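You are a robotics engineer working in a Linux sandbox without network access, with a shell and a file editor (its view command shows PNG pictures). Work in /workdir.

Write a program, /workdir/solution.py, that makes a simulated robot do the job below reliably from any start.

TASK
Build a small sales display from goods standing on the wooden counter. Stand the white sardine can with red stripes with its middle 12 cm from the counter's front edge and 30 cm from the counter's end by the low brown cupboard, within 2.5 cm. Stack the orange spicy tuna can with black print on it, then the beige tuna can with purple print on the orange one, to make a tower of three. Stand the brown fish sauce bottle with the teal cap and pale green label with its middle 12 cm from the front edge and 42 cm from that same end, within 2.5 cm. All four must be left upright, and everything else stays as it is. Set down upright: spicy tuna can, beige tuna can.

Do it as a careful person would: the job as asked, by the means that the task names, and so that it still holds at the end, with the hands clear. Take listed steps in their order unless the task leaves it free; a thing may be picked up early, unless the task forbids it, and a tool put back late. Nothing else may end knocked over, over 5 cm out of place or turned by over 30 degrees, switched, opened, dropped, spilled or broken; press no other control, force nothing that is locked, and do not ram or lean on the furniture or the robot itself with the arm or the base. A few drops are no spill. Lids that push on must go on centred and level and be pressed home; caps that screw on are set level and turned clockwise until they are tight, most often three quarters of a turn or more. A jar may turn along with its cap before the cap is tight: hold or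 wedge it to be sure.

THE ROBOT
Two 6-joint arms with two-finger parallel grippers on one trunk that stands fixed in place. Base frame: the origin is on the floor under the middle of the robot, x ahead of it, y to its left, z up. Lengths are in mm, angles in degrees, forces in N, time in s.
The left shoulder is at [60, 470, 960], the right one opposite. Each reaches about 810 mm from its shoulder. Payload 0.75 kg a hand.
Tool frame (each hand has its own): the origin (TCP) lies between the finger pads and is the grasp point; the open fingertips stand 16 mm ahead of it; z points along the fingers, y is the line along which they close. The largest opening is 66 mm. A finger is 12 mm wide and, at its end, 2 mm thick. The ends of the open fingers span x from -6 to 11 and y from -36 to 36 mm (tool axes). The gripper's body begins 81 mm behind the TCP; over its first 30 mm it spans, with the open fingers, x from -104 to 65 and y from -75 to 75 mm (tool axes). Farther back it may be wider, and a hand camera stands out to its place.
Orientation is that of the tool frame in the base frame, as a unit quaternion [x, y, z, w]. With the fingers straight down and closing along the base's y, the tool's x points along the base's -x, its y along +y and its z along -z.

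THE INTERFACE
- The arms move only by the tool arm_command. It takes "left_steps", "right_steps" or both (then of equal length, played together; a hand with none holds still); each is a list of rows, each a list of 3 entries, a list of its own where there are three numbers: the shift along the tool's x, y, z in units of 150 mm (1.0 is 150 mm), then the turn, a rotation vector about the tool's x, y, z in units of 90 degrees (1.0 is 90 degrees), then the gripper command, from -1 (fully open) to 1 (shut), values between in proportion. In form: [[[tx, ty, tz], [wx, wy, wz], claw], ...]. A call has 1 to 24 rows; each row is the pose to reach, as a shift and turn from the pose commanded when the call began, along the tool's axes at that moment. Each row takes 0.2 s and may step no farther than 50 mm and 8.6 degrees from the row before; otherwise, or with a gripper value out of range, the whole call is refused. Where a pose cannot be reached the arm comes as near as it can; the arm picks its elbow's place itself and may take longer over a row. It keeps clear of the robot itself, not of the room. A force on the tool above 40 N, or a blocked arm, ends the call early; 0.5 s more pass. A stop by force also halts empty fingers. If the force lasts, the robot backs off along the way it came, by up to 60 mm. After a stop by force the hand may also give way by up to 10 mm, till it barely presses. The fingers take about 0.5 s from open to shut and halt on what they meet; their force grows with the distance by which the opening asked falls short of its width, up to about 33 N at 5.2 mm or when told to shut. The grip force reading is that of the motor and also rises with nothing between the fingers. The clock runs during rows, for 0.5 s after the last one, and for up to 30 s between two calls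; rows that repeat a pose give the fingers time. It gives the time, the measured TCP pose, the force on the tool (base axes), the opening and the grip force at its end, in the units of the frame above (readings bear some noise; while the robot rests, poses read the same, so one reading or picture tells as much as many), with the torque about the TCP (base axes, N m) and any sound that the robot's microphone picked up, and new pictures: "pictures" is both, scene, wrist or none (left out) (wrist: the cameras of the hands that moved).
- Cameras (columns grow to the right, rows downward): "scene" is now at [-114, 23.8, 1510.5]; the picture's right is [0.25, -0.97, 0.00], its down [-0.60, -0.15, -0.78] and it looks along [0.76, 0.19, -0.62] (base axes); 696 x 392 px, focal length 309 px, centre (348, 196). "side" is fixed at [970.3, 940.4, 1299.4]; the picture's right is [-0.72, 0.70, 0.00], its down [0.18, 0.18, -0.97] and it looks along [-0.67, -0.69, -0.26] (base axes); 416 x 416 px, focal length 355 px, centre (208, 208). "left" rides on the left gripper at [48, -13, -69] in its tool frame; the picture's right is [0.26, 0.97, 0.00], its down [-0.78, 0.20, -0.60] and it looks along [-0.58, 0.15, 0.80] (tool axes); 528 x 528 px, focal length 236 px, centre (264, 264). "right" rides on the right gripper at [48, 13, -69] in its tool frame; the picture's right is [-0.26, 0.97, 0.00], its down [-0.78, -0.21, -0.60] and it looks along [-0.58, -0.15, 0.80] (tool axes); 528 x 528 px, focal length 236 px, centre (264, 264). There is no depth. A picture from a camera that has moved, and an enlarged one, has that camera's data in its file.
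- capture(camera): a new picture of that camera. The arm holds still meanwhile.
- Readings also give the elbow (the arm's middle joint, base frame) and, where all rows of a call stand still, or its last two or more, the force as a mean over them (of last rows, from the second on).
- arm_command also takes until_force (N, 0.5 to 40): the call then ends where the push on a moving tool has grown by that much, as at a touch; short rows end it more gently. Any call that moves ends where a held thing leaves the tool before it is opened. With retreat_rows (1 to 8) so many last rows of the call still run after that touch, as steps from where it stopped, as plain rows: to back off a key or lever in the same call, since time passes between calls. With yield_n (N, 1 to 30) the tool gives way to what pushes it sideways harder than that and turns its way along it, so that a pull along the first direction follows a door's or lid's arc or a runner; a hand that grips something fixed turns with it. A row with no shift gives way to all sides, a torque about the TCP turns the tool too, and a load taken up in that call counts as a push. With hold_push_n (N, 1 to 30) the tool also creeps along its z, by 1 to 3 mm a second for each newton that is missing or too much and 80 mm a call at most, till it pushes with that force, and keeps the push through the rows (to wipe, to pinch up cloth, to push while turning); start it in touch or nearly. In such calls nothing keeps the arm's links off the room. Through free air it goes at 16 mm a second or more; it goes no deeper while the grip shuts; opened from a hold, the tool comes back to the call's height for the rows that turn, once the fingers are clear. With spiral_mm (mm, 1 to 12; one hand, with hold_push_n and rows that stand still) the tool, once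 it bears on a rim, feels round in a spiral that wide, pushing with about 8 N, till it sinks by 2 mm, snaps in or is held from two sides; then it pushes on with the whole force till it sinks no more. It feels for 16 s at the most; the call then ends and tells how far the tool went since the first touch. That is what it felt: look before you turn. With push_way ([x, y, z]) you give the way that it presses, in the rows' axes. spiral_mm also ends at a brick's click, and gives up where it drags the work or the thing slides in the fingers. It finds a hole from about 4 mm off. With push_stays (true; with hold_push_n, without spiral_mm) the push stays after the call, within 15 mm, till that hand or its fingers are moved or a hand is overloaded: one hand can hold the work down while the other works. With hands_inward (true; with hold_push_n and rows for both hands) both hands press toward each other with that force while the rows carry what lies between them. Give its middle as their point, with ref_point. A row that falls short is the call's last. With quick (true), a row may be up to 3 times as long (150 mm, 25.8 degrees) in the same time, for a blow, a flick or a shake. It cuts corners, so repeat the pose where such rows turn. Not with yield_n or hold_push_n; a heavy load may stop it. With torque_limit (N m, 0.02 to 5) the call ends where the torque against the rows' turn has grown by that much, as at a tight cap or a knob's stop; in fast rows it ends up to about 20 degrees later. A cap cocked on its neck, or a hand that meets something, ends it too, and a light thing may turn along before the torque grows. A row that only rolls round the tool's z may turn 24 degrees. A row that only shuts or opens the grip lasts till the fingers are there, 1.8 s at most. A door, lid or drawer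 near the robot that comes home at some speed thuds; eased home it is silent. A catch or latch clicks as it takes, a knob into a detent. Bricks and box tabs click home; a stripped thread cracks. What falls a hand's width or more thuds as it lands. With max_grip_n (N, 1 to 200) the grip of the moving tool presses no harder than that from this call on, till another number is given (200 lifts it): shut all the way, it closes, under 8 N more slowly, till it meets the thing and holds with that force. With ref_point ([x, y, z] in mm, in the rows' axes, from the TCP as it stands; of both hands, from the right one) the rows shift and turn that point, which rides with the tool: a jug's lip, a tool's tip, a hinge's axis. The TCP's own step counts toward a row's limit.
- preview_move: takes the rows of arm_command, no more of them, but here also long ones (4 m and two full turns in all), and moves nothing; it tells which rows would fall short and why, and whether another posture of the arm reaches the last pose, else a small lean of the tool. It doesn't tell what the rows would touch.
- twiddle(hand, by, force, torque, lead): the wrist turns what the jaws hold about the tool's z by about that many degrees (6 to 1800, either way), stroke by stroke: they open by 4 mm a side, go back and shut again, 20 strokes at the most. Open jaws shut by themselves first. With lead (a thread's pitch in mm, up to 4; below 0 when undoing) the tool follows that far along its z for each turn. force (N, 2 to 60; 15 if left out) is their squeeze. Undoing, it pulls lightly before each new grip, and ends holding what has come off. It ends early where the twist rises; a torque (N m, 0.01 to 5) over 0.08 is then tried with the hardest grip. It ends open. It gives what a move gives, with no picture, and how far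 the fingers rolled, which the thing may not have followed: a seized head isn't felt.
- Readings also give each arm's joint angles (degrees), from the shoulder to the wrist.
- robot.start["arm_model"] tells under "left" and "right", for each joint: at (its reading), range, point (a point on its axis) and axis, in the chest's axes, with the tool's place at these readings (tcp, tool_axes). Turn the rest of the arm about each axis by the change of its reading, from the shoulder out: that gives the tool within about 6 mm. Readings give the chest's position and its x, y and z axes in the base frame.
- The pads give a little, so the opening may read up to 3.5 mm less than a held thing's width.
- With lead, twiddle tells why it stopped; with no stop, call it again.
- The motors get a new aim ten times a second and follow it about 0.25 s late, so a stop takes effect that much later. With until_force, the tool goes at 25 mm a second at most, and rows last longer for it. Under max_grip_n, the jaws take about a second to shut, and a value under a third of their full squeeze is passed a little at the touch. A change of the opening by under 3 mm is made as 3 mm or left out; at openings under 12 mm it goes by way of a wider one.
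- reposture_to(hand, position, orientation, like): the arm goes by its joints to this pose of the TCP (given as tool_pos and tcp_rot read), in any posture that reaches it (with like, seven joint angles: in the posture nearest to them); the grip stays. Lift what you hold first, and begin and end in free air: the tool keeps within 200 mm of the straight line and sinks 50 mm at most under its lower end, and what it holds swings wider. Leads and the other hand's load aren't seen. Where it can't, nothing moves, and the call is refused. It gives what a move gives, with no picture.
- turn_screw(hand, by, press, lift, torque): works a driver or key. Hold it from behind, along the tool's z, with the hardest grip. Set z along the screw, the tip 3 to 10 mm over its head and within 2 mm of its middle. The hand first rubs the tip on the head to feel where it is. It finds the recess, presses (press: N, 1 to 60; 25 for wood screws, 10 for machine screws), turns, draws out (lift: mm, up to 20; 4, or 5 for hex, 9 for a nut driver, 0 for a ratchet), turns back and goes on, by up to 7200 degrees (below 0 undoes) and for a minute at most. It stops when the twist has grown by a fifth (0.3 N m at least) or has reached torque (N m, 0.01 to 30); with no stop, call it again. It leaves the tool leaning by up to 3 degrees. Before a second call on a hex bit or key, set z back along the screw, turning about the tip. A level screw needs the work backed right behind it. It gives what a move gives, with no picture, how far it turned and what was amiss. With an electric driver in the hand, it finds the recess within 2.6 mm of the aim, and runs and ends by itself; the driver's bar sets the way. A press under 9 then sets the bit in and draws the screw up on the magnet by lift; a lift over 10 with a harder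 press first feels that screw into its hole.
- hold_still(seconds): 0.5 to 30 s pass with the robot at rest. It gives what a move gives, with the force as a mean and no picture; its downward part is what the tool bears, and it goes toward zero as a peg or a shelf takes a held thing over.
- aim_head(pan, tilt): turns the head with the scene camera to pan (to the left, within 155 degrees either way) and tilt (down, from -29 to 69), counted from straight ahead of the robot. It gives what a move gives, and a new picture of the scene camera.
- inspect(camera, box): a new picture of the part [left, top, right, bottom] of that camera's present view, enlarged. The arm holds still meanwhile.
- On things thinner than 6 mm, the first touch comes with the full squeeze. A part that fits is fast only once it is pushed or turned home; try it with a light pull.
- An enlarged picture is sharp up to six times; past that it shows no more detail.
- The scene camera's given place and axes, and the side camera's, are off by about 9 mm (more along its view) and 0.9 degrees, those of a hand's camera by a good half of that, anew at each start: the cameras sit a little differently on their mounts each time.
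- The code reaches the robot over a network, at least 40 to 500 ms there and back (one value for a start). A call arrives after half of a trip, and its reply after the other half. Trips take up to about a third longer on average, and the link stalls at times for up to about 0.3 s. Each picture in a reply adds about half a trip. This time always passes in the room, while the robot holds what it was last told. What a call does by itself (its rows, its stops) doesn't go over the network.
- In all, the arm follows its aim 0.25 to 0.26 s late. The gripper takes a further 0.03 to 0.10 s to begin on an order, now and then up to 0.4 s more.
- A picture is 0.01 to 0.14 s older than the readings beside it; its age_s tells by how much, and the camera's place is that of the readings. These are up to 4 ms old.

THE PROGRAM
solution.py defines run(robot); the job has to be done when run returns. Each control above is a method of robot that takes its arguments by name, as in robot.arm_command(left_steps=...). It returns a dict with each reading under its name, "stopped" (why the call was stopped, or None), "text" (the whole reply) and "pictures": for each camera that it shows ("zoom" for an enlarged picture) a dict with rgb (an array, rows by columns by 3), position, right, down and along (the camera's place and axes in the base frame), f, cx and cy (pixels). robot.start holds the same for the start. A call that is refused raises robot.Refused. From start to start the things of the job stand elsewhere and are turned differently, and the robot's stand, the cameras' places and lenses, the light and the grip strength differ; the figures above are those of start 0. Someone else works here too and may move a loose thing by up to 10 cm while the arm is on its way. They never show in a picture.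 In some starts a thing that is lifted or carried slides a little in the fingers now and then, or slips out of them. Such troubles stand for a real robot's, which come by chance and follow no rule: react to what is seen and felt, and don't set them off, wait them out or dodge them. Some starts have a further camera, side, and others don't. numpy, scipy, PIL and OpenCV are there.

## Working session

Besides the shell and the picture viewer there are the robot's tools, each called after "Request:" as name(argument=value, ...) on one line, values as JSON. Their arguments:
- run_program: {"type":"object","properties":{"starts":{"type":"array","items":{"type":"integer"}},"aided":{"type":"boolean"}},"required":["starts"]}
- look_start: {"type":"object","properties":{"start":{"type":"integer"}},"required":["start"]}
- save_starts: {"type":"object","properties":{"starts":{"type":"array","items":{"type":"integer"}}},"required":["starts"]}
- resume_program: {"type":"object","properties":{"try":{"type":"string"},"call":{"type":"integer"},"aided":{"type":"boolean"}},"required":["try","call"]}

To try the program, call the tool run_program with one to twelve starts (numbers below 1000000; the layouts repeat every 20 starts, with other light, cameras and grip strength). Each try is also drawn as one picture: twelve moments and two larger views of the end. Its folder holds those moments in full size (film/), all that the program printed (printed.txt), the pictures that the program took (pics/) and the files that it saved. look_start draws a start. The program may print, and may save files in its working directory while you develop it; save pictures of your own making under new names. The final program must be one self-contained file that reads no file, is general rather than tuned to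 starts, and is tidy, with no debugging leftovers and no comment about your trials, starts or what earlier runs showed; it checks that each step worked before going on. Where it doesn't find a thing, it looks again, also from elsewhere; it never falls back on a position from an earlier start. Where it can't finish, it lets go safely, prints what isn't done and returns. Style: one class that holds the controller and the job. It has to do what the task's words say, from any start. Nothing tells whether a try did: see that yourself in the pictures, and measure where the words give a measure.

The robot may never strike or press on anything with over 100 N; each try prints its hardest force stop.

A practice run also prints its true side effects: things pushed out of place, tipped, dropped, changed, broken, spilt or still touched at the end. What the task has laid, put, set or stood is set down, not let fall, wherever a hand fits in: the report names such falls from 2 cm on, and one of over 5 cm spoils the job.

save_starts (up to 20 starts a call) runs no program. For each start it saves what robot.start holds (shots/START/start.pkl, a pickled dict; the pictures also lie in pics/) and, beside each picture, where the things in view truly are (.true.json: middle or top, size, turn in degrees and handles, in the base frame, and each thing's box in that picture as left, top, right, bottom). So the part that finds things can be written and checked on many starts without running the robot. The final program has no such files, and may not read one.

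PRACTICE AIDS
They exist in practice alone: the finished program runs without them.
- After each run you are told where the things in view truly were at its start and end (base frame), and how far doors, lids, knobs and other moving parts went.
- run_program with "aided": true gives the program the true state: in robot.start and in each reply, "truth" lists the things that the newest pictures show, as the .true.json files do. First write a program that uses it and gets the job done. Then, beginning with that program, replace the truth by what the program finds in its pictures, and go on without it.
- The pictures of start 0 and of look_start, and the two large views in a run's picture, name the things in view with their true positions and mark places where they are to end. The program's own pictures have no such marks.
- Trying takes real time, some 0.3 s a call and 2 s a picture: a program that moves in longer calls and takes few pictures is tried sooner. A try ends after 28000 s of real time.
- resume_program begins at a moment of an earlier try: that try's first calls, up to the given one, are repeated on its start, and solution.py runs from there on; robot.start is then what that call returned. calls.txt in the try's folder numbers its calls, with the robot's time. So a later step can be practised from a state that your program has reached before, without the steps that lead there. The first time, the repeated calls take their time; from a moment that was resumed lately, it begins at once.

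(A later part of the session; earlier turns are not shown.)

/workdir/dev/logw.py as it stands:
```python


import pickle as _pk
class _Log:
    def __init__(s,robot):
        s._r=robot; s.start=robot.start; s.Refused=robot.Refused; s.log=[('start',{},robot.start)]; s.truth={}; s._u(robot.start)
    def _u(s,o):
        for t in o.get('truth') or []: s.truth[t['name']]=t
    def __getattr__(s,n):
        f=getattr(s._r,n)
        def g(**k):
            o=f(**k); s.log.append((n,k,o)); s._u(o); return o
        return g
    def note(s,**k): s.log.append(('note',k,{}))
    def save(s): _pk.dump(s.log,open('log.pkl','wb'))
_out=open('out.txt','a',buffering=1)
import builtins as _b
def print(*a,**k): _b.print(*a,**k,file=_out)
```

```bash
        fits = [fit for fit in fits if fit[0] > 0.25 and self.has_colour(view, name, *fit[1:])]
        return sorted(fits, key=lambda fit: -fit[0])

    def free_places(self, name, step):
        """A grid over the counter's working part, without the places where other goods stand."""
        grid = np.array(list(itertools.product(np.arange(10.0, 390.0, step), np.arange(10.0, 850.0, step))))
        places = self.counter_point(*grid.T)
        for other, (foot, _) in self.goods.items():
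            if other != name:
                places = places[np.linalg.norm((places - foot)[:, :2], axis=1) > 46.0]
        return places

    def search_by_head(self, picture, name):
        others = [self.hull(other, *pose) for other, pose in self.goods.items() if other != name]
        for _, foot, axis in self.candidates(picture, name, self.free_places(name, 4.0), UP, others)[:3]:
            fit = self.confirm_by_head(name, foot, axis, 14.0)
            if fit:
                return fit
        return None

    def support(self, name):
        """The can that this good stands on, or None."""
        foot = self.goods[name][0]
        for other, (other_foot, _) in self.goods.items():
            miss = foot - other_foot - HEIGHT[other] * UP
            if other not in (name, BOTTLE) and np.linalg.norm(miss[:2]) < 35.0 and abs(miss[2]) < 30.0:
                return other
        return None

    def survey(self):
        """Checks each good where it should be, and searches the counter for those that aren't there."""
        eye = self.head["position"]
        for name in sorted(self.goods, key=lambda name: np.linalg.norm(self.goods[name][0] - eye)):
            foot, axis = self.goods.pop(name)
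            fit = self.confirm_by_head(name, foot, axis, 26.0)
            if fit:
                self.goods[name] = self.rest_on(*fit, foot[2])
        missing = [name for name in (BOTTLE, SPICY, SARDINE, TUNA) if name not in self.goods]
        picture = self.overview() if missing else None
        for name in missing:
            fit = self.search_by_head(picture, name)
            if fit:
                self.goods[name] = self.rest_on(*fit, COUNTER_Z)

'''+s[b:]
a=s.index('    def find_fingertips')
s=s[:a]+'''    def find_fingertips(self, picture, expected):
        """The pixels of the two dark fingertips against the wall, near the expected ones; None if they don't show."""
        red = cv2.GaussianBlur(picture["rgb"][..., 0].astype(np.float32), (0, 0), 0.6)
        gap = (expected[1] - expected[0]) / np.linalg.norm(expected[1] - expected[0])
        ahead = np.array([gap[1], -gap[0]])
        middle = np.rint(expected.mean(0)).astype(int)
        wall = np.median(red[middle[1] - 15:middle[1] + 15, middle[0] - 40:middle[0] + 40])
        dark = cv2.morphologyEx((red < 0.52 * wall).astype(np.uint8), cv2.MORPH_OPEN, np.ones((3, 3)))
        labels = cv2.connectedComponents(dark)[1]
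        tips = []
        for way, tip in zip((1, -1), expected):
            u, v = np.rint(tip - way * 55 * gap - 45 * ahead).astype(int)
            patch = labels[v - 20:v + 20, u - 20:u + 20]
            if not patch.any():
                return None
            pixels = np.argwhere(labels == np.bincount(patch[patch > 0]).argmax())[:, ::-1]
            pixels = pixels[np.linalg.norm(pixels - tip, axis=1) < 65]
            if not len(pixels):
                return None
            forward = pixels @ (ahead + way * 0.25 * gap)
            tips.append(pixels[forward > forward.max() - 0.8].mean(0))
        return np.array(tips)

    def calibrate_hand(self, side):
        """Finds from the fingertips where the hand's camera truly sits on its mount."""
        tcp, axes = self.park_pose(side)
        for extra in (0.0, 6.0, -6.0, 15.0):
            if extra:
                self.travel(side, (tcp, self.hand_axes(self.heading_of(axes), 35.0 + extra)))
            picture = self.call("capture", camera=side)["pictures"][side]
            here, turn = self.pose(side)
            corners = here + FINGERTIPS @ turn.T
            tips = self.find_fingertips(picture, self.project(picture, corners))
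            if tips is not None:
                fit = least_squares(lambda t: (self.project(picture, corners - turn @ t) - tips).ravel(), np.zeros(3))
                self.say("mount", side, fit.x, fit.fun)
                if np.abs(fit.fun).max() < 2.0 and np.linalg.norm(fit.x) < 30.0:
                    self.mount[side] = fit.x
                    return
        raise RuntimeError(f"the {side} fingertips are not to be seen")

    def hand_view(self, side, picture=None, hulls=()):
        """A prepared picture of a hand's camera, at its true place on the hand and with the fingers masked."""
        picture = picture or self.call("capture", camera=side)["pictures"][side]
        tcp, axes = self.pose(side)
        picture = dict(picture, position=picture["position"] + axes @ self.mount[side])
        inner = self.now[side + "_finger_gap"] / 2
        finger = np.array([[x, inner + y, z] for z, xs, ys in ((17, (-8, 9), (-0.5, 4)), (-50, (-21, 21), (-0.5, 38)))
                           for x in xs for y in ys])
        fingers = [tcp + (finger * [1, way, 1]) @ axes.T for way in (-1, 1)]
        return self.prepare(picture, self.blot(picture, fingers + list(hulls)))

    def offset(self, side, place):
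        """What to add to a place as the head sees it to get it in this arm's readings."""
        sightings = self.sightings[side] or [s for other in SHOULDER for s in self.sightings[other]]
        if not sightings:
            return np.zeros(3)
        weights = [(np.linalg.norm(place - seen_at) + 40.0) ** -2 for seen_at, _ in sightings]
        return np.average([shift for _, shift in sightings], axis=0, weights=weights)

    def note_sighting(self, side, place, reading):
        kept = [s for s in self.sightings[side] if np.linalg.norm(s[0] - place) > 30.0]
        self.sightings[side] = kept + [(place, reading - place)]

'''
open('p_scene.py','w').write(s)

s=open('p_plan.py').read()
a=s.index('    def room(self')
s=s[:a]+'''    def room(self, balls, skip=()):
        """Least gap between the balls (in the head's frame) and the goods, the counter and the clutter at its back."""
        centres, radii = balls[:, :3], balls[:, 3]
        gap = np.min(centres[:, 2] - COUNTER_Z - radii) + 8.0
        behind = (centres - self.corner) @ self.inward - 300.0
        gap = min(gap, np.min(np.maximum(-behind, centres[:, 2] - COUNTER_Z - 200.0) - radii) + 25.0)
        return min(gap, self.room_to_goods(balls, skip))

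    def room_to_goods(self, balls, skip):
        gap = math.inf
        for name, (foot, axis) in self.goods.items():
            if name in skip:
                continue
            along = (balls[:, :3] - foot) @ axis
            radial = np.linalg.norm(balls[:, :3] - foot - np.outer(along, axis), axis=1)
            for radius, top in ((RADIUS, min(HEIGHT[name], 120.0)), (TOP_RADIUS[name] + 2, HEIGHT[name])):
                beyond = np.maximum(np.maximum(along - top, -along), 0.0)
                gap = min(gap, np.min(np.hypot(np.maximum(radial - radius, 0.0), beyond) - balls[:, 3]))
        return gap

    @staticmethod
    def room_between(balls, others):
        distances = np.linalg.norm(balls[:, None, :3] - others[None, :, :3], axis=2)
        return np.min(distances - balls[:, None, 3] - others[None, :, 3])

    def room_at(self, side, poses, skip=(), load=None, others=None):
        """Least gap round the arm over poses in its readings; load is (name, foot, axis) in the tool frame."""
        gap = math.inf
        for tcp, axes in poses:
            balls = self.arm_balls(side, tcp, axes)
            if balls is None:
                return -math.inf
            shift = np.r_[self.offset(side, tcp), 0.0]
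            if others is not None:
                gap = min(gap, self.room_between(balls, others) - 10.0)
            gap = min(gap, self.room(balls - shift, skip))
            if load:
                name, foot, axis = load
                carried = np.array([[*(tcp + axes @ (foot + h * axis)), 29.0] for h in np.arange(22.0, HEIGHT[name], 25.0)])
                gap = min(gap, self.room_to_goods(carried - shift, skip))
                if others is not None:
                    gap = min(gap, self.room_between(carried, others))
        return gap

    def other_arm(self, side):
        """The other arm's balls, if it isn't parked."""
        other = "left" if side == "right" else "right"
        return None if self.parked[other] else self.arm_balls(other, *self.pose(other), strict=False)

    def best_heading(self, side, tcp, pitch, skip, load=None):
        """(cost, axes) of the heading from which the hand best gets to tcp along its fingers, or None."""
        options = []
        for swing in (0, 15, -15, 30, -30, 45, -45, 60, -60, 75, -75, 90, -90):
            if options and abs(swing) / 5 > min(cost for cost, _ in options):
                break
            axes = self.hand_axes(self.bearing(side, tcp) + swing, pitch)
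            poses = [(tcp - back * axes[:, 2], axes) for back in (-5, 30, 60, 90)] + [(tcp + 30 * UP, axes)]
            gap = self.room_at(side, poses, skip)
            if gap > 8.0:
                options.append((abs(swing) / 5 + max(0.0, 25.0 - gap), axes))
        return min(options, key=lambda option: option[0], default=None)

    def plan_transfer(self, name, goal):
        """(cost, side, axes to take the good with, heading to set it down with), or None."""
        foot, options = self.goods[name][0], []
        skip = (name, self.support(name), BELOW.get(name) if goal[2] > COUNTER_Z + 40.0 else None)
        for side, pitch in itertools.product(SHOULDER, (22, 26, 30) if name == BOTTLE else (26, 30, 35, 40, 45, 50, 55, 62, 70)):
            take, put = (self.best_heading(side, p + self.offset(side, p) + GRIP_HEIGHT[name] * UP, pitch, skip[:1])
                         for p in (foot, goal))
            if take and put:
                cost = take[0] + put[0] + abs(pitch - (24 if name == BOTTLE else 50)) / 4
                options.append((cost, side, take[1], self.heading_of(put[1])))
        return min(options, key=lambda option: option[0], default=None)

    def plan_lookout(self, side, target, busy):
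        """A pose from which this hand's camera sees the target point well, clear of the busy arm's balls."""
        target = target + self.offset(side, target)
        options = []
        for swing, elevation, distance in itertools.product((0, 20, -20, 40, -40, 60, -60), (15, 27, 40), (200, 240)):
            heading = self.bearing(side, target) + swing
            axes = self.hand_axes(heading, elevation + 18.0)
            eye = target - distance * self.hand_axes(heading, elevation)[:, 2]
            tcp = eye - axes @ CAMERA
            gap = self.room_at(side, [(tcp, axes)], others=busy)
            sight = np.array([[*(eye + t * (target + dz * UP - eye)), 25.0] for t in np.linspace(0.1, 0.6, 6) for dz in (-50, 30)])
            blocked = self.room_to_goods(sight - np.r_[self.offset(side, target), 0.0], ()) < 0.0
            if gap > 20.0 and not blocked:
                options.append((abs(swing) / 8 + elevation / 5 + distance / 15 + max(0.0, 45.0 - gap) / 2, tcp, axes))
        return min(options, key=lambda option: option[0])[1:] if options else None

    def route(self, side, end, skip=(), load=None):
        """Poses that lead to the end pose by the lowest way that has room."""
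        start = self.pose(side)
        others = self.other_arm(side)
        room = lambda poses: self.room_at(side, poses, skip, load, others)
        wanted = min([30.0] + [gap - 3.0 for gap in (room([start]), room([end])) if np.isfinite(gap)])
        low, high = sorted((start[0][2], end[0][2]))
        ways = []
        for height, pull in itertools.product(low + np.array([0, 35, 70, 110, 150, 200, 260, 320]), (0.0, 70.0, 140.0)):
            corners = []
            for tcp, axes in (start, end):
                level = np.r_[tcp[:2], height] - pull * self.hand_axes(self.heading_of(axes), 0.0)[:, 2]
                corners.append([(np.r_[level[:2], tcp[2]] if tcp[2] > height else np.r_[tcp[:2], height], axes), (level, axes)])
            if load or height >= high:
                ways.append((height - low + 0.4 * pull, corners[0] + corners[1][::-1] + [end]))
        if not load:
            ways.append((-1.0, [end]))
        best = (-math.inf, None)
        for _, way in sorted(ways, key=lambda way: way[0]):
            way = [b for a, b in zip([start] + way, way) if np.linalg.norm(a[0] - b[0]) > 1.0 or b is end]
            gap = room([p for a, b in zip([start] + way, way) for p in self.between(side, a, b, 20.0)])
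            if gap >= wanted:
                return way
            best = max(best, (gap, way), key=lambda option: option[0])
        self.say("tight route", side, best[0], wanted)
        return best[1] if best[0] > min(8.0, wanted) else None

'''
s=s.replace('def arm_balls(self, side, tcp, axes):','def arm_balls(self, side, tcp, axes, strict=True):')
s=s.replace("        if not 190.0 < np.linalg.norm(offset) < 592.0 or np.linalg.norm(offset[:2]) < 110.0:","        if strict and (not 170.0 < np.linalg.norm(offset) < 594.0 or np.linalg.norm(offset[:2]) < 90.0):")
s=s.replace("        if ahead < -0.1 or (abs(aside) > 0.08 and above > 0.7 * abs(aside)):","        if strict and (ahead < -0.25 or (abs(aside) > 0.08 and above > 0.7 * abs(aside))):")
open('p_plan.py','w').write(s)
s=open('p_head.py').read()
s=s.replace("# The corners of the open","CAMERA = np.array([48.0, 0.0, -69.0])\n# The corners of the open")
open('p_head.py','w').write(s)
E
cat > p_job.py <<'E'
    # ------------------------------------------------------------------ taking and setting down

    def go(self, side, end, skip=(), load=None):
        """Moves to a pose by a way that has room; tells whether it got there."""
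        way = self.route(side, end, skip, load)
        stopped = "no way" if way is None else self.travel(side, *way)
        if stopped:
            self.say("go", side, stopped)
        return not stopped

    def park(self, side):
        if self.parked[side]:
            return
        if self.corner is None or not self.go(side, self.park_pose(side)):
            tcp, axes = self.pose(side)
            raised = np.r_[tcp[:2], max(tcp[2], 1170.0)]
            self.travel(side, (raised, axes), self.park_pose(side))
        self.parked[side] = True

    def holds(self, side):
        return 44.0 < self.now[side + "_finger_gap"] < 60.0

    def withdraw(self, side):
        """Opens the hand and draws it back along its fingers."""
        self.set_claw(side, 0.2 * self.claw[side] - 0.8 if self.holds(side) else -1.0, -1.0, -1.0)
        tcp, axes = self.pose(side)
        self.nudge(side, tcp - 32.0 * axes[:, 2], step=8.0)
        self.travel(side, (tcp - 95.0 * axes[:, 2], axes))

    def take(self, side, name, axes):
        """Steers the hand round a good and shuts it; returns the hand's tilt error (tool axes), or None."""
        place, height = self.goods[name][0], GRIP_HEIGHT[name]
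        foot, axis = place + self.offset(side, place), UP
        heading, nominal = self.heading_of(axes), axes
        reach = 32.0 if self.sightings[side] else 45.0
        stages, seen = [150.0, 80.0, 38.0, 0.0], []
        for _ in range(9):
            back = stages[0]
            target = foot + height * axis - back * axes[:, 2] + max(0.0, back - 80.0) * 0.4 * UP
            if not seen:
                arrived = self.go(side, (target, axes))
            elif np.linalg.norm(target - self.pose(side)[0]) > 20.0:
                arrived = not self.travel(side, (target, axes), step=24.0 if back > 60.0 else 10.0)
            else:
                arrived = not self.nudge(side, target)
            if not arrived or (back < 60.0 and self.settle(side, target, 2.0, 4.0)):
                break
            view = self.hand_view(side)
            score, new_foot, new_axis = self.fit_near(view, name, foot, axis, reach, lean=6.0 if not seen else 3.0)
            tcp, turn = self.pose(side)
            miss = turn.T @ (new_foot + height * new_axis - tcp)
            coloured = self.has_colour(view, name, new_foot, new_axis)
            self.say("look", side, name, back, round(score, 2), "miss", miss, "axis", np.degrees(new_axis[:2]), coloured,
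                     self.debug_tint * 100, fit=(name, new_foot, new_axis), view=view)
            if score < 0.42 or not (coloured or back < 100.0):
                break
            foot, axis, reach = new_foot, new_axis, 16.0 if back > 100.0 else 10.0
            seen.append(turn.T @ axis - turn.T @ UP)
            if back > 60.0:
                upward = nominal.T @ UP + np.mean(seen, axis=0)
                roll = np.clip(math.atan2(-upward[1], -upward[0]), -0.17, 0.17)
                axes = nominal @ Rotation.from_euler("z", roll).as_matrix()
            if back > 60.0 or (back > 0.0 and abs(miss[1]) < 5.0):
                stages.pop(0)
            elif back == 0.0 and abs(miss[1]) < 3.0 and np.linalg.norm(miss) < 7.0:
                self.note_sighting(side, place, foot + height * (axis - UP))
                self.set_claw(side, -0.75, -0.6, -0.45, 0.0, 1.0, 1.0, 1.0)
                self.say("grip", self.now[side + "_finger_gap"], self.now[side + "_finger_force"])
                if self.holds(side):
                    upward = turn.T @ UP + np.mean(seen, axis=0)
                    return self.turn_between(upward, turn.T @ UP), (name, turn.T @ (foot - tcp), turn.T @ axis)
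                break
        if seen:
            self.withdraw(side)
        return None

    def look_at_load(self, side, load):
        """The held good's pose in the tool frame, seen anew; the last one if the picture is unclear."""
        name, foot, axis = load
        view = self.hand_view(side)
        tcp, axes = self.pose(side)
        score, new_foot, new_axis = self.fit_near(view, name, tcp + axes @ foot, axes @ axis, 12.0, lean=10.0)
        self.say("load", round(score, 2), "moved", axes.T @ (new_foot - tcp) - foot, np.degrees(axes.T @ new_axis - axis),
                 self.now[side + "_finger_gap"], fit=(name, new_foot, new_axis), view=view)
        return (name, axes.T @ (new_foot - tcp), axes.T @ new_axis) if score > 0.42 else load

    def pose_to_stand(self, load, tilt, heading, foot):
        """The tool pose at which the held good stands upright with its foot there."""
        axes = self.upright_axes(heading, tilt @ load[2])
        return foot - axes @ tilt @ load[1], axes

    def lower_to_counter(self, side):
        """Sinks in short steps until the counter stops the held good."""
        start = self.pose(side)[0]
        for _ in range(10):
            before = self.pose(side)[0]
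            stopped = self.nudge(side, np.r_[start[:2], before[2] - 7.0], step=3.5)
            self.say("lower", self.pose(side)[0] - start, self.now[side + "_contact_force"], stopped)
            if stopped or not self.holds(side):
                break
            if before[2] - self.pose(side)[0][2] < 2.0 and start[2] - before[2] > 3.0:
                return True
        return self.holds(side)

    def watch(self, side, name, foot, axis, reach, hulls=()):
        """A good's (foot, axis) as this hand's camera sees it, or None."""
        view = self.hand_view(side, hulls=hulls)
        score, foot, axis = self.fit_near(view, name, foot, axis, reach)
        self.say("watch", name, round(score, 2), foot, np.degrees(axis[:2]), fit=(name, foot, axis), view=view)
        return (foot, axis) if score > 0.42 else None

    def lower_onto_can(self, side, watcher, load, lower_name, lower):
        """Centres the held can over the lower one by the watcher's pictures, and sets it on it."""
        name = load[0]
        tcp, axes = self.pose(side)
        whole = self.call("capture", camera=watcher)["pictures"][watcher]
        top = lower[0] + HEIGHT[lower_name] * lower[1]
        upper, reach = (top + HOVER * lower[1], lower[1]), 30.0
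        region = top + np.array(list(itertools.product((-45, 45), (-45, 45), (-95, 110))))
        for _ in range(10):
            picture = self.enlarge(watcher, whole, region, 200)
            view = self.hand_view(watcher, picture)
            score, *upper = self.fit_near(view, name, *upper, reach, lean=10.0 if reach > 20.0 else 4.0)
            under = self.hand_view(watcher, picture, [self.hull(name, *upper)])
            lower_score, *seen = self.fit_near(under, lower_name, *lower, 6.0, lean=2.0)
            lower = seen if lower_score > 0.4 else lower
            level = self.turn_between(lower[1], UP)
            miss = level @ (lower[0] + HEIGHT[lower_name] * lower[1] - upper[0])
            lean = level @ upper[1]
            gap = -miss[2] - RADIUS * np.linalg.norm(lean[:2])
            self.say("stack", round(score, 2), round(lower_score, 2), "miss", miss, "lean", np.degrees(lean[:2]), "gap", round(gap, 1),
                     self.now[side + "_contact_force"], fit=(name, *upper), fit2=(lower_name, *lower), view=view)
            if score < 0.35 or not self.holds(side):
                return False
            tcp, axes = self.pose(side)
            off = np.linalg.norm(miss[:2])
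            if gap < 1.5 and off < 5.0:
                return True
            if np.linalg.norm(lean[:2]) > 0.07 and gap > 8.0:
                foot = tcp + axes @ load[1]
                axes = self.upright_axes(self.heading_of(axes), axes.T @ lean)
                target = foot + np.r_[miss[:2], min(0.0, 18.0 - gap)] - axes @ load[1]
                stopped = self.travel(side, (target, axes), step=10.0) or self.settle(side, target, 2.0, 5.0)
                upper[1] = lower[1]
            elif off > 3.0 or gap > 16.0:
                target = tcp + np.r_[miss[:2], 10.0 - gap]
                stopped = self.nudge(side, target) or self.settle(side, target, 1.5, 4.0)
            else:
                stopped = self.nudge(side, tcp + np.r_[miss[:2], -gap - 2.0], step=2.5)
            if stopped:
                self.say("stopped", stopped)
                return False
            now, now_axes = self.pose(side)
            upper[0] = upper[0] + level.T @ (now + now_axes @ load[1] - tcp - self.pose_before(side, axes, now_axes) @ load[1])
            reach = 12.0
        return False

    def transfer(self, name, goal, plan):
        """Takes a good and stands it with its foot at goal; tells whether all of that went as meant."""
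        _, side, axes, heading = plan
        self.say("transfer", name, side, round(plan[0], 1), "pitch", round(math.degrees(math.asin(-axes[2, 2]))), "swing",
                 round(self.heading_of(axes) - self.bearing(side, self.goods[name][0])), round(heading - self.bearing(side, goal)))
        stacking = goal[2] > COUNTER_Z + 40.0
        if stacking:
            watcher = "left" if side == "right" else "right"
            pitch = math.degrees(math.asin(-axes[2, 2]))
            grip = GRIP_HEIGHT[name] * UP
            poses = [(self.goods[name][0] + grip, axes), (self.goods[name][0] + grip - 150.0 * axes[:, 2] + 30.0 * UP, axes),
                     (goal + grip, self.hand_axes(heading, pitch)), (goal + grip + HOVER * UP, self.hand_axes(heading, pitch))]
            busy = np.vstack([self.arm_balls(side, tcp + self.offset(side, tcp), turn, strict=False) for tcp, turn in poses])
            lookout = self.plan_lookout(watcher, goal, busy)
            if lookout is None or not self.go(watcher, lookout):
                return False
            place = self.goods[BELOW[name]][0]
            lower = self.watch(watcher, BELOW[name], place + self.offset(watcher, place), UP, 45.0)
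            if lower is None:
                return False
            if not self.sightings[watcher]:
                self.note_sighting(watcher, place, lower[0])
        taken = self.take(side, name, axes)
        if taken is None:
            return False
        tilt, load = taken
        source = self.goods.pop(name)[0]
        tcp, axes = self.pose(side)
        stopped = self.travel(side, (tcp + 28.0 * UP, axes), step=10.0)
        self.say("lifted", self.pose(side)[0] - tcp, stopped)
        done = False
        if not stopped and self.holds(side):
            load = self.look_at_load(side, load)
            hover = goal + self.offset(side, goal) + (HOVER if stacking else 22.0) * UP
            if self.go(side, self.pose_to_stand(load, tilt, heading, hover), load=load) and self.holds(side):
                load = self.look_at_load(side, load)
                end = self.pose_to_stand(load, tilt, heading, hover)
                if not (self.travel(side, end, step=10.0) or self.settle(side, end[0], 2.0, 6.0)):
                    done = self.lower_onto_can(side, watcher, load, BELOW[name], lower) if stacking else self.lower_to_counter(side)
        self.say("done", done, self.now[side + "_finger_gap"])
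        if not done and self.holds(side):
            raise RuntimeError("still holding")
        if done:
            tcp, axes = self.pose(side)
            self.placed = (side, name, tcp + axes @ tilt @ load[1])
        self.withdraw(side)
        if done:
            self.goods[name] = (goal, UP)
        return done

    # ------------------------------------------------------------------ the job

    def goal_of(self, name):
        if name in SPOT:
            return self.counter_point(*SPOT[name])
        return self.goods[BELOW[name]][0] + HEIGHT[BELOW[name]] * UP

    def in_place(self, name):
        if name not in self.goods or (name in BELOW and BELOW[name] not in self.goods):
            return False
        return np.linalg.norm(self.goods[name][0] - self.goal_of(name)) < (15.0 if name in SPOT else 12.0)

    def build(self):
        for side in SHOULDER:
            self.park(side)
            self.calibrate_hand(side)
        self.find_counter()
        for _ in range(12):
            self.say("state", *[f"{n[:5]} {(self.goods[n][0] - self.corner) @ np.array([self.inward, self.lengthwise, UP]).T}" for n in self.goods])
            name = next((name for name in (SARDINE, SPICY, TUNA, BOTTLE) if not self.in_place(name)), None)
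            if name is None:
                return
            if name not in self.goods:
                raise RuntimeError(f"the {name} is not to be seen")
            plan = self.plan_transfer(name, self.goal_of(name))
            if plan is None:
                raise RuntimeError(f"no arm gets the {name} to its place")
            self.placed = None
            self.transfer(name, self.goal_of(name), plan)
            for side in SHOULDER:
                self.park(side)
            self.survey()
            if self.placed and self.placed[1] in self.goods:
                self.note_sighting(self.placed[0], self.goods[self.placed[1]][0], self.placed[2])
        raise RuntimeError("too many attempts")

E
python3 - <<'E'
s=open('p_job.py').read()
s=s.replace('''            now, now_axes = self.pose(side)
            upper[0] = upper[0] + level.T @ (now + now_axes @ load[1] - tcp - self.pose_before(side, axes, now_axes) @ load[1])
''','''            tcp, axes = self.pose(side)
            upper[0] = upper[0] + level.T @ (tcp + axes @ load[1] - foot)
''').replace('''            off = np.linalg.norm(miss[:2])
''','''            foot, off = tcp + axes @ load[1], np.linalg.norm(miss[:2])
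''').replace('''                foot = tcp + axes @ load[1]
                axes = self.up''','''                axes = self.up''')
open('p_job.py','w').write(s)
s=open('p_head.py').read()
s=s.replace("\nSHOULDER =","HOVER = 32.0\n\nSHOULDER =",1)
open('p_head.py','w').write(s)
E
cat > x_dev.py <<'E'
    def say(self, *a, **k):
        np.set_printoptions(precision=1, suppress=True, linewidth=200)
        print(f"{self.now['t']:.0f} #{sum(1 for e in self.robot.log if e[0] != 'note') - 1}", *a)
        if 'view' in k:
            v = k.pop('view'); k['cam'] = {x: v[x] for x in ('position', 'right', 'down', 'along', 'f', 'cx', 'cy')}; k['usable'] = v['usable'] > 0
        if k:
            self.robot.note(tag=a[0], text=' '.join(map(str, a)), lift=self.head_lift, **k)


def run(robot):
    import traceback
    r = _Log(robot)
    try:
        DisplayBuilder(r).build()
    except Exception:
        print(traceback.format_exc())
    finally:
        r.save()
E
cat > mk.sh <<'E'
cd /workdir/dev; cat p_head.py p_motion.py p_plan.py p_vision.py p_scene.py p_job.py x_dev.py logw.py > ../solution.py; python3 -m py_compile ../solution.py
E
sh mk.sh; sed -i "s/\['p_scene.py'\]/['p_scene.py','p_job.py']/" lib.py
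```

```text
(no output)
```

Request:
run_program(starts=[0])

```text
start 0: the program ran to its end; ended at 180 s after 130 calls; force stops 0; side effects: none; picture: runs/007_start0/film.png
truly, at the start (base frame, mm): sardine can middle [588.0, 199.0, 888.0], turned -134.0 degrees; counter front top [505.0, -319.0, 845.0], turned -90.0 degrees; spicy tuna can middle [460.0, 222.0, 889.0], turned -88.0 degrees; tuna can middle [578.0, -66.0, 889.0], turned -64.0 degrees; fish sauce bottle middle [532.0, -252.0, 930.0], turned -107.0 degrees; fish sauce cap middle [532.0, -252.0, 1011.0], turned -107.0 degrees
truly, at the end (base frame, mm): sardine can middle [493.0, 47.0, 888.0], turned -138.0 degrees; counter front top [505.0, -319.0, 845.0], turned -90.0 degrees; spicy tuna can middle [491.0, 50.0, 975.0], turned -103.0 degrees; tuna can middle [490.0, 48.0, 1063.0], turned -53.0 degrees; fish sauce bottle middle [532.0, -252.0, 930.0], turned -107.0 degrees; fish sauce cap middle [532.0, -252.0, 1011.0], turned -107.0 degrees; refill bottle cap middle [700.0, -225.0, 1033.0], turned -90.0 degrees
truly, parts that move: top counter drawer slides from 0 (shut) to 475 (open) mm: 0 at the start, 0 to 0 on the way, 0 at the end; ink pad lid turns from 0 (shut) to 180 (open) degrees: 180 at the start, 180 to 180 on the way, 180 at the end; second counter drawer slides from 0 (shut) to 475 (open) mm: 0 at the start, 0 to 0 on the way, 0 at the end
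```

```bash
cd /workdir; cat runs/007_start0/out.txt | cut -c1-170 | tr -s ' '
```

```text
9 #3 mount left [ 1.1 3.3 -0.9] [-0.2 0.8 0.2 -0.8]
17 #6 mount right [-6.9 -4.5 10.2] [-0.1 -0.2 0. 0.2]
18 #9 head fish sauce bottle 0.61 [ 527.9 -259.2 856.4] True [-64.8 33.8]
18 #10 head spicy tuna can 0.79 [461.2 218.1 853.8] True [ 28.4 -17.4]
18 #11 head sardine can 0.67 [591.3 194.2 854.3] True [-9. 18.2]
18 #12 head beige tuna can 0.7 [578.9 -73.4 854.5] True [ 7.7 -2. ]
18 #12 sinks [-11.4 -8.8 -9.3 -9.5]
18 #12 state fish [156.1 607.2 0. ] spicy [ 82.2 128.3 0. ] sardi [213.3 151.9 0. ] beige [203.2 419.7 0. ]
18 #12 transfer sardine can left 6.9 pitch 55 swing -15 0
26 #14 look left sardine can 150.0 0.66 miss [ 28.4 2.3 175.8] axis [-0.9 -2.8] True [-7. 11.4]
29 #16 look left sardine can 80.0 0.64 miss [-6.8 -5.4 71.9] axis [ 0.7 -3.1] True [-9. 15.9]
35 #21 look left sardine can 38.0 0.6 miss [-3.8 0.3 36.1] axis [ 0.8 -3.1] True [-9.1 16. ]
38 #24 look left sardine can 0.0 0.58 miss [ 1.3 -0.1 -0.4] axis [ 0.1 -2.8] True [-6. 8.6]
41 #25 grip 53.1 32.4
42 #26 lifted [-0.9 0.1 15.7] None
42 #27 load 0.65 moved [ 0. 0.2 -0.4] [ 0.3 0.4 -0.2] 53.1
46 #29 load 0.63 moved [ 0.3 -0.6 0.5] [-1. 0.6 0.8] 53.1
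49 #31 lower [ 0.6 -0.5 -3. ] [-4.0, 4.9, 2.5] None
50 #32 lower [ -0.5 -0.4 -10.1] [-3.8, 5.0, 1.5] None
52 #33 lower [ -0.2 0.3 -18.1] [-10.0, 10.2, 0.2] None
53 #34 lower [ 1.3 -0.6 -19.1] [-16.1, 15.9, 2.9] None
53 #34 done True 53.1
62 #39 head spicy tuna can 0.79 [461.6 218.3 844. ] True [ 27.7 -16.3]
62 #40 head sardine can 0.72 [495.8 41.7 842.7] True [-7.4 15.4]
62 #41 head fish sauce bottle 0.62 [ 526.7 -258.9 848.1] True [-63.9 34.2]
62 #42 head beige tuna can 0.73 [575.6 -72.9 848.3] True [ 7.8 -1.8]
62 #42 state spicy [ 81.5 128.5 0. ] sardi [116. 304.9 0. ] fish [155.4 607. 0. ] beige [202.7 419.8 0. ]
62 #42 transfer spicy tuna can left 0.0 pitch 50 swing 0 0
67 #44 watch sardine can 0.65 [504.8 30.8 844.3] [ 6.1 -2.6]
71 #46 look left spicy tuna can 150.0 0.64 miss [ 18.4 8.7 183.4] axis [ 0.3 -3.6] True [ 27.7 -20. ]
73 #48 look left spicy tuna can 80.0 0.71 miss [-3. -9.6 80.5] axis [ 2. -4.3] True [ 33.2 -22.3]
75 #50 look left spicy tuna can 38.0 0.68 miss [-0.6 -0.3 32.1] axis [ 2.2 -4.2] True [ 27.1 -13.5]
79 #54 look left spicy tuna can 0.0 0.7 miss [-2.2 -0.6 -0.6] axis [ 0.5 -3.2] False [18.4 -3.1]
82 #55 grip 53.1 32.8
83 #56 lifted [-0.7 0.4 23.8] None
83 #57 load 0.76 moved [-0. 0.8 0.2] [ 0.2 0.2 -0.2] 53.1
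90 #60 load 0.55 moved [ 1.8 -0.5 0.9] [ 0.7 0.4 -0.6] 53.0
94 #65 stack 0.73 0.69 miss [ 3.8 3.4 -24.7] lean [-0.2 -2.6] gap 23.4 [19.3, -19.7, 1.9]
96 #67 stack 0.73 0.72 miss [ 0.1 -0.9 -14.6] lean [ 0.6 -3.1] gap 13.1 [-8.4, 6.4, -2.2]
99 #69 stack 0.69 0.71 miss [-0.7 -1.4 -1.5] lean [ 1. -3.9] gap -0.4 [-12.8, 13.6, -2.8]
99 #69 done True 53.0
112 #75 head spicy tuna can 0.72 [489.8 45.8 933.1] True [ 28.2 -14.8]
112 #76 head sardine can 0.68 [493.1 41.9 845. ] True [-5.9 13.5]
112 #77 head fish sauce bottle 0.61 [ 526.5 -258.7 848.4] True [-64.6 34.9]
112 #78 head beige tuna can 0.74 [575.9 -73. 848.1] True [ 7.5 -1.2]
112 #78 state spicy [114.5 300.4 86. ] sardi [115.7 304.6 0. ] fish [155.4 606.9 0. ] beige [202.6 419.8 0. ]
112 #78 transfer beige tuna can right 2.5 pitch 40 swing -1 -1
117 #80 watch spicy tuna can 0.56 [492.7 50.6 920.5] [-0.4 -3.4]
121 #82 look right beige tuna can 150.0 0.72 miss [ 11.8 14.8 171.1] axis [ 5.8 -3.9] True [14.5 2.3]
124 #84 look right beige tuna can 80.0 0.7 miss [-5.5 -8.6 71.2] axis [ 6.3 -3.9] True [14.2 -1. ]
129 #89 look right beige tuna can 38.0 0.69 miss [-1.9 -0.1 34.1] axis [ 5.2 -5.2] True [10.7 2.6]
132 #92 look right beige tuna can 0.0 0.73 miss [-0.4 0.3 -1. ] axis [ 4.5 -4.7] True [3.9 3.8]
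135 #93 grip 53.1 32.5
137 #94 lifted [-0.3 0.9 23.4] None
137 #95 load 0.41 moved [ 9.3 -0.2 11.8] [ 1.1 -0.5 -1.3] 53.1
144 #98 load 0.42 moved [ 7.8 -0.2 11.7] [ 1.6 0.1 -1.9] 53.1
148 #102 stack 0.59 0.68 miss [ -3.5 11.5 -15.4] lean [2. 1.4] gap 14.2 [6.9, 8.1, 4.4]
156 #109 stack 0.62 0.67 miss [ -2.1 -1.7 -24.9] lean [-0.1 -0.5] gap 24.6 [3.9, 5.3, -5.2]
158 #111 stack 0.59 0.66 miss [ 2.2 2.2 -12.6] lean [1.1 0.7] gap 11.9 [18.1, 21.6, 6.1]
162 #115 stack 0.61 0.67 miss [-1.4 -2.1 -7.9] lean [0.5 0.3] gap 7.6 [9.4, 11.7, -2.9]
165 #117 stack 0.59 0.66 miss [ 1.7 2.8 -1.6] lean [0.9 1.3] gap 0.8 [19.4, 21.9, 8.6]
165 #117 done True 53.0
177 #123 head beige tuna can 0.61 [ 488.8 43.1 1019.1] False [3.9 3.8]
177 #124 head spicy tuna can 0.62 [488.1 44.5 933.2] True [ 27.7 -17.3]
177 #125 head sardine can 0.69 [479.7 40.8 859.9] True [-4.2 11.6]
177 #126 head fish sauce bottle 0.61 [ 526.7 -258.9 848.2] True [-64.3 34.8]
177 #128 head beige tuna can 0.35 [702.5 49.5 846.9] True [7.1 8.5]
177 #129 head beige tuna can 0.35 [762.5 50.6 845.6] True [ 5.9 -0.3]
177 #130 head beige tuna can 0.37 [741.2 72.5 858.5] True [ 4.1 -2.4]
177 #130 state spicy [113.9 301.6 86. ] sardi [117.6 304.2 0. ] fish [155.4 607. 0. ]
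Traceback (most recent call last):
 File "solution.py", line 1028, in run
 DisplayBuilder(r).build()
 ~~~~~~~~~~~~~~~~~~~~~~~^^
 File "solution.py", line 1002, in build
 raise RuntimeError(f"the {name} is not to be seen")
RuntimeError: the beige tuna can is not to be seen
```

```bash
cd /workdir; ls; ls dev runs; wc -l dev/p_*.py; cat dev/mk.sh; cat dev/p_head.py
```

```text
__pycache__
dev
dump.py
pics
runs
shots
solution.py
start0
dev:
base.py
data.py
e1.py
e2.py
e3.py
e4.py
e5.py
e6.py
e7.py
e8.py
e9.py
fits.pkl
lib.py
logw.py
mk.sh
mont.py
p_head.py
p_job.py
p_motion.py
p_plan.py
p_scene.py
p_vision.py
tr.pkl
x_collect.py
x_dev.py

runs:
002_start0
003_start0
004_start0
005_start1
005_start13
006_start11
006_start12
006_start14
006_start17
006_start2
006_start3
006_start5
006_start6
006_start7
006_start9
007_start0
   61 dev/p_head.py
  242 dev/p_job.py
  138 dev/p_motion.py
  133 dev/p_plan.py
  233 dev/p_scene.py
  207 dev/p_vision.py
 1014 total
cd /workdir/dev; cat p_head.py p_motion.py p_plan.py p_vision.py p_scene.py p_job.py x_dev.py logw.py > ../solution.py; python3 -m py_compile ../solution.py
"""Builds a sales display: a tower of three cans with a fish sauce bottle beside it."""
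import itertools
import math

import cv2
import numpy as np
from scipy.optimize import least_squares
from scipy.spatial.transform import Rotation

UP = np.array([0.0, 0.0, 1.0])
COUNTER_Z = 845.0
RADIUS = 27.0
SARDINE, SPICY, TUNA, BOTTLE = "sardine can", "spicy tuna can", "beige tuna can", "fish sauce bottle"
HEIGHT = {SARDINE: 86.0, SPICY: 88.0, TUNA: 88.0, BOTTLE: 173.0}
# Each good as a body of revolution: runs (height, radius) of its side, and the rings that show on it.
CAN_SIDE = [((6.0, 26.5), (80.0, 26.5))]
SIDES = {SARDINE: CAN_SIDE, SPICY: CAN_SIDE, TUNA: CAN_SIDE,
         BOTTLE: [((16.0, 27.2), (80.0, 27.2)), ((102.0, 23.7), (138.0, 13.7)), ((160.0, 15.8), (170.0, 15.8))]}
TUNA_RINGS = [(0.0, 26.8), (5.0, 26.5), (10.5, 26.5), (83.7, 26.5)]
RINGS = {SARDINE: [(0.0, 26.8), (5.0, 26.5), (81.8, 26.5)], SPICY: TUNA_RINGS, TUNA: TUNA_RINGS,
         BOTTLE: [(0.8, 26.5), (14.1, 27.2), (84.3, 27.2)]}
TOP_RADIUS = {SARDINE: 27.0, SPICY: 27.0, TUNA: 27.0, BOTTLE: 16.0}
# Redness and blueness of the plain part of each label (the bottle's cap), relative to the counter's wood.
TINT = {SARDINE: (-0.06, 0.16), SPICY: (0.30, -0.20), TUNA: (0.08, -0.05), BOTTLE: (-0.75, 0.40)}
# Where the goods belong: mm from the front edge and from the cupboard's end, or the can below.
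SPOT = {SARDINE: (120.0, 300.0), BOTTLE: (120.0, 420.0)}
BELOW = {SPICY: SARDINE, TUNA: SPICY}
GRIP_HEIGHT = {SARDINE: 54.0, SPICY: 56.0, TUNA: 56.0, BOTTLE: 70.0}
HOVER = 32.0

SHOULDER = {"left": np.array([60.0, 470.0, 960.0]), "right": np.array([60.0, -470.0, 960.0])}
UPPER_ARM, FOREARM, HAND = 306.0, 300.0, 200.0
# Play that friction leaves between command and position in the first three joints.
PLAY = np.radians([0.35, 1.9, 0.8])
CAMERA = np.array([48.0, 0.0, -69.0])
# The corners of the open fingertips that the hand cameras see, in the tool frame.
FINGERTIPS = np.array([[8.0, -33.5, 16.0], [8.0, 33.5, 16.0]])
# The open hand as balls in the tool frame: x, y, z, radius.
HAND_BALLS = np.array(
    [[2, s * y, z, r] for s in (-1, 1) for y, z, r in ((36, 9, 9), (41, -15, 12), (48, -40, 17), (48, -64, 19))]
    + [[0, y, -96, 24] for y in (-56, -28, 0, 28, 56)]
    + [[55, 0, -78, 24], [-45, 0, -105, 22], [-80, 0, -105, 33], [0, 0, -135, 35], [0, 0, -170, 36], [0, 0, -200, 40]],
    dtype=float)


class DisplayBuilder:
    """Finds the goods with the head, steers each grasp by the hand's camera and each stacking by the other hand's."""

    def __init__(self, robot):
        self.robot = robot
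        self.now = robot.start
        self.claw = {side: -1.0 for side in SHOULDER}
        self.lead = {side: np.zeros(3) for side in SHOULDER}
        self.parked = {side: False for side in SHOULDER}
        self.mount = {side: np.zeros(3) for side in SHOULDER}    # hand camera's true minus given place, tool axes
        self.sightings = {side: [] for side in SHOULDER}         # (place by the head, the arm's offset from it)
        self.head = None
        self.head_lift = 0.0
        self.corner = self.inward = self.lengthwise = None
        self.goods = {}                                          # name: (middle of the foot, axis), by the head
```

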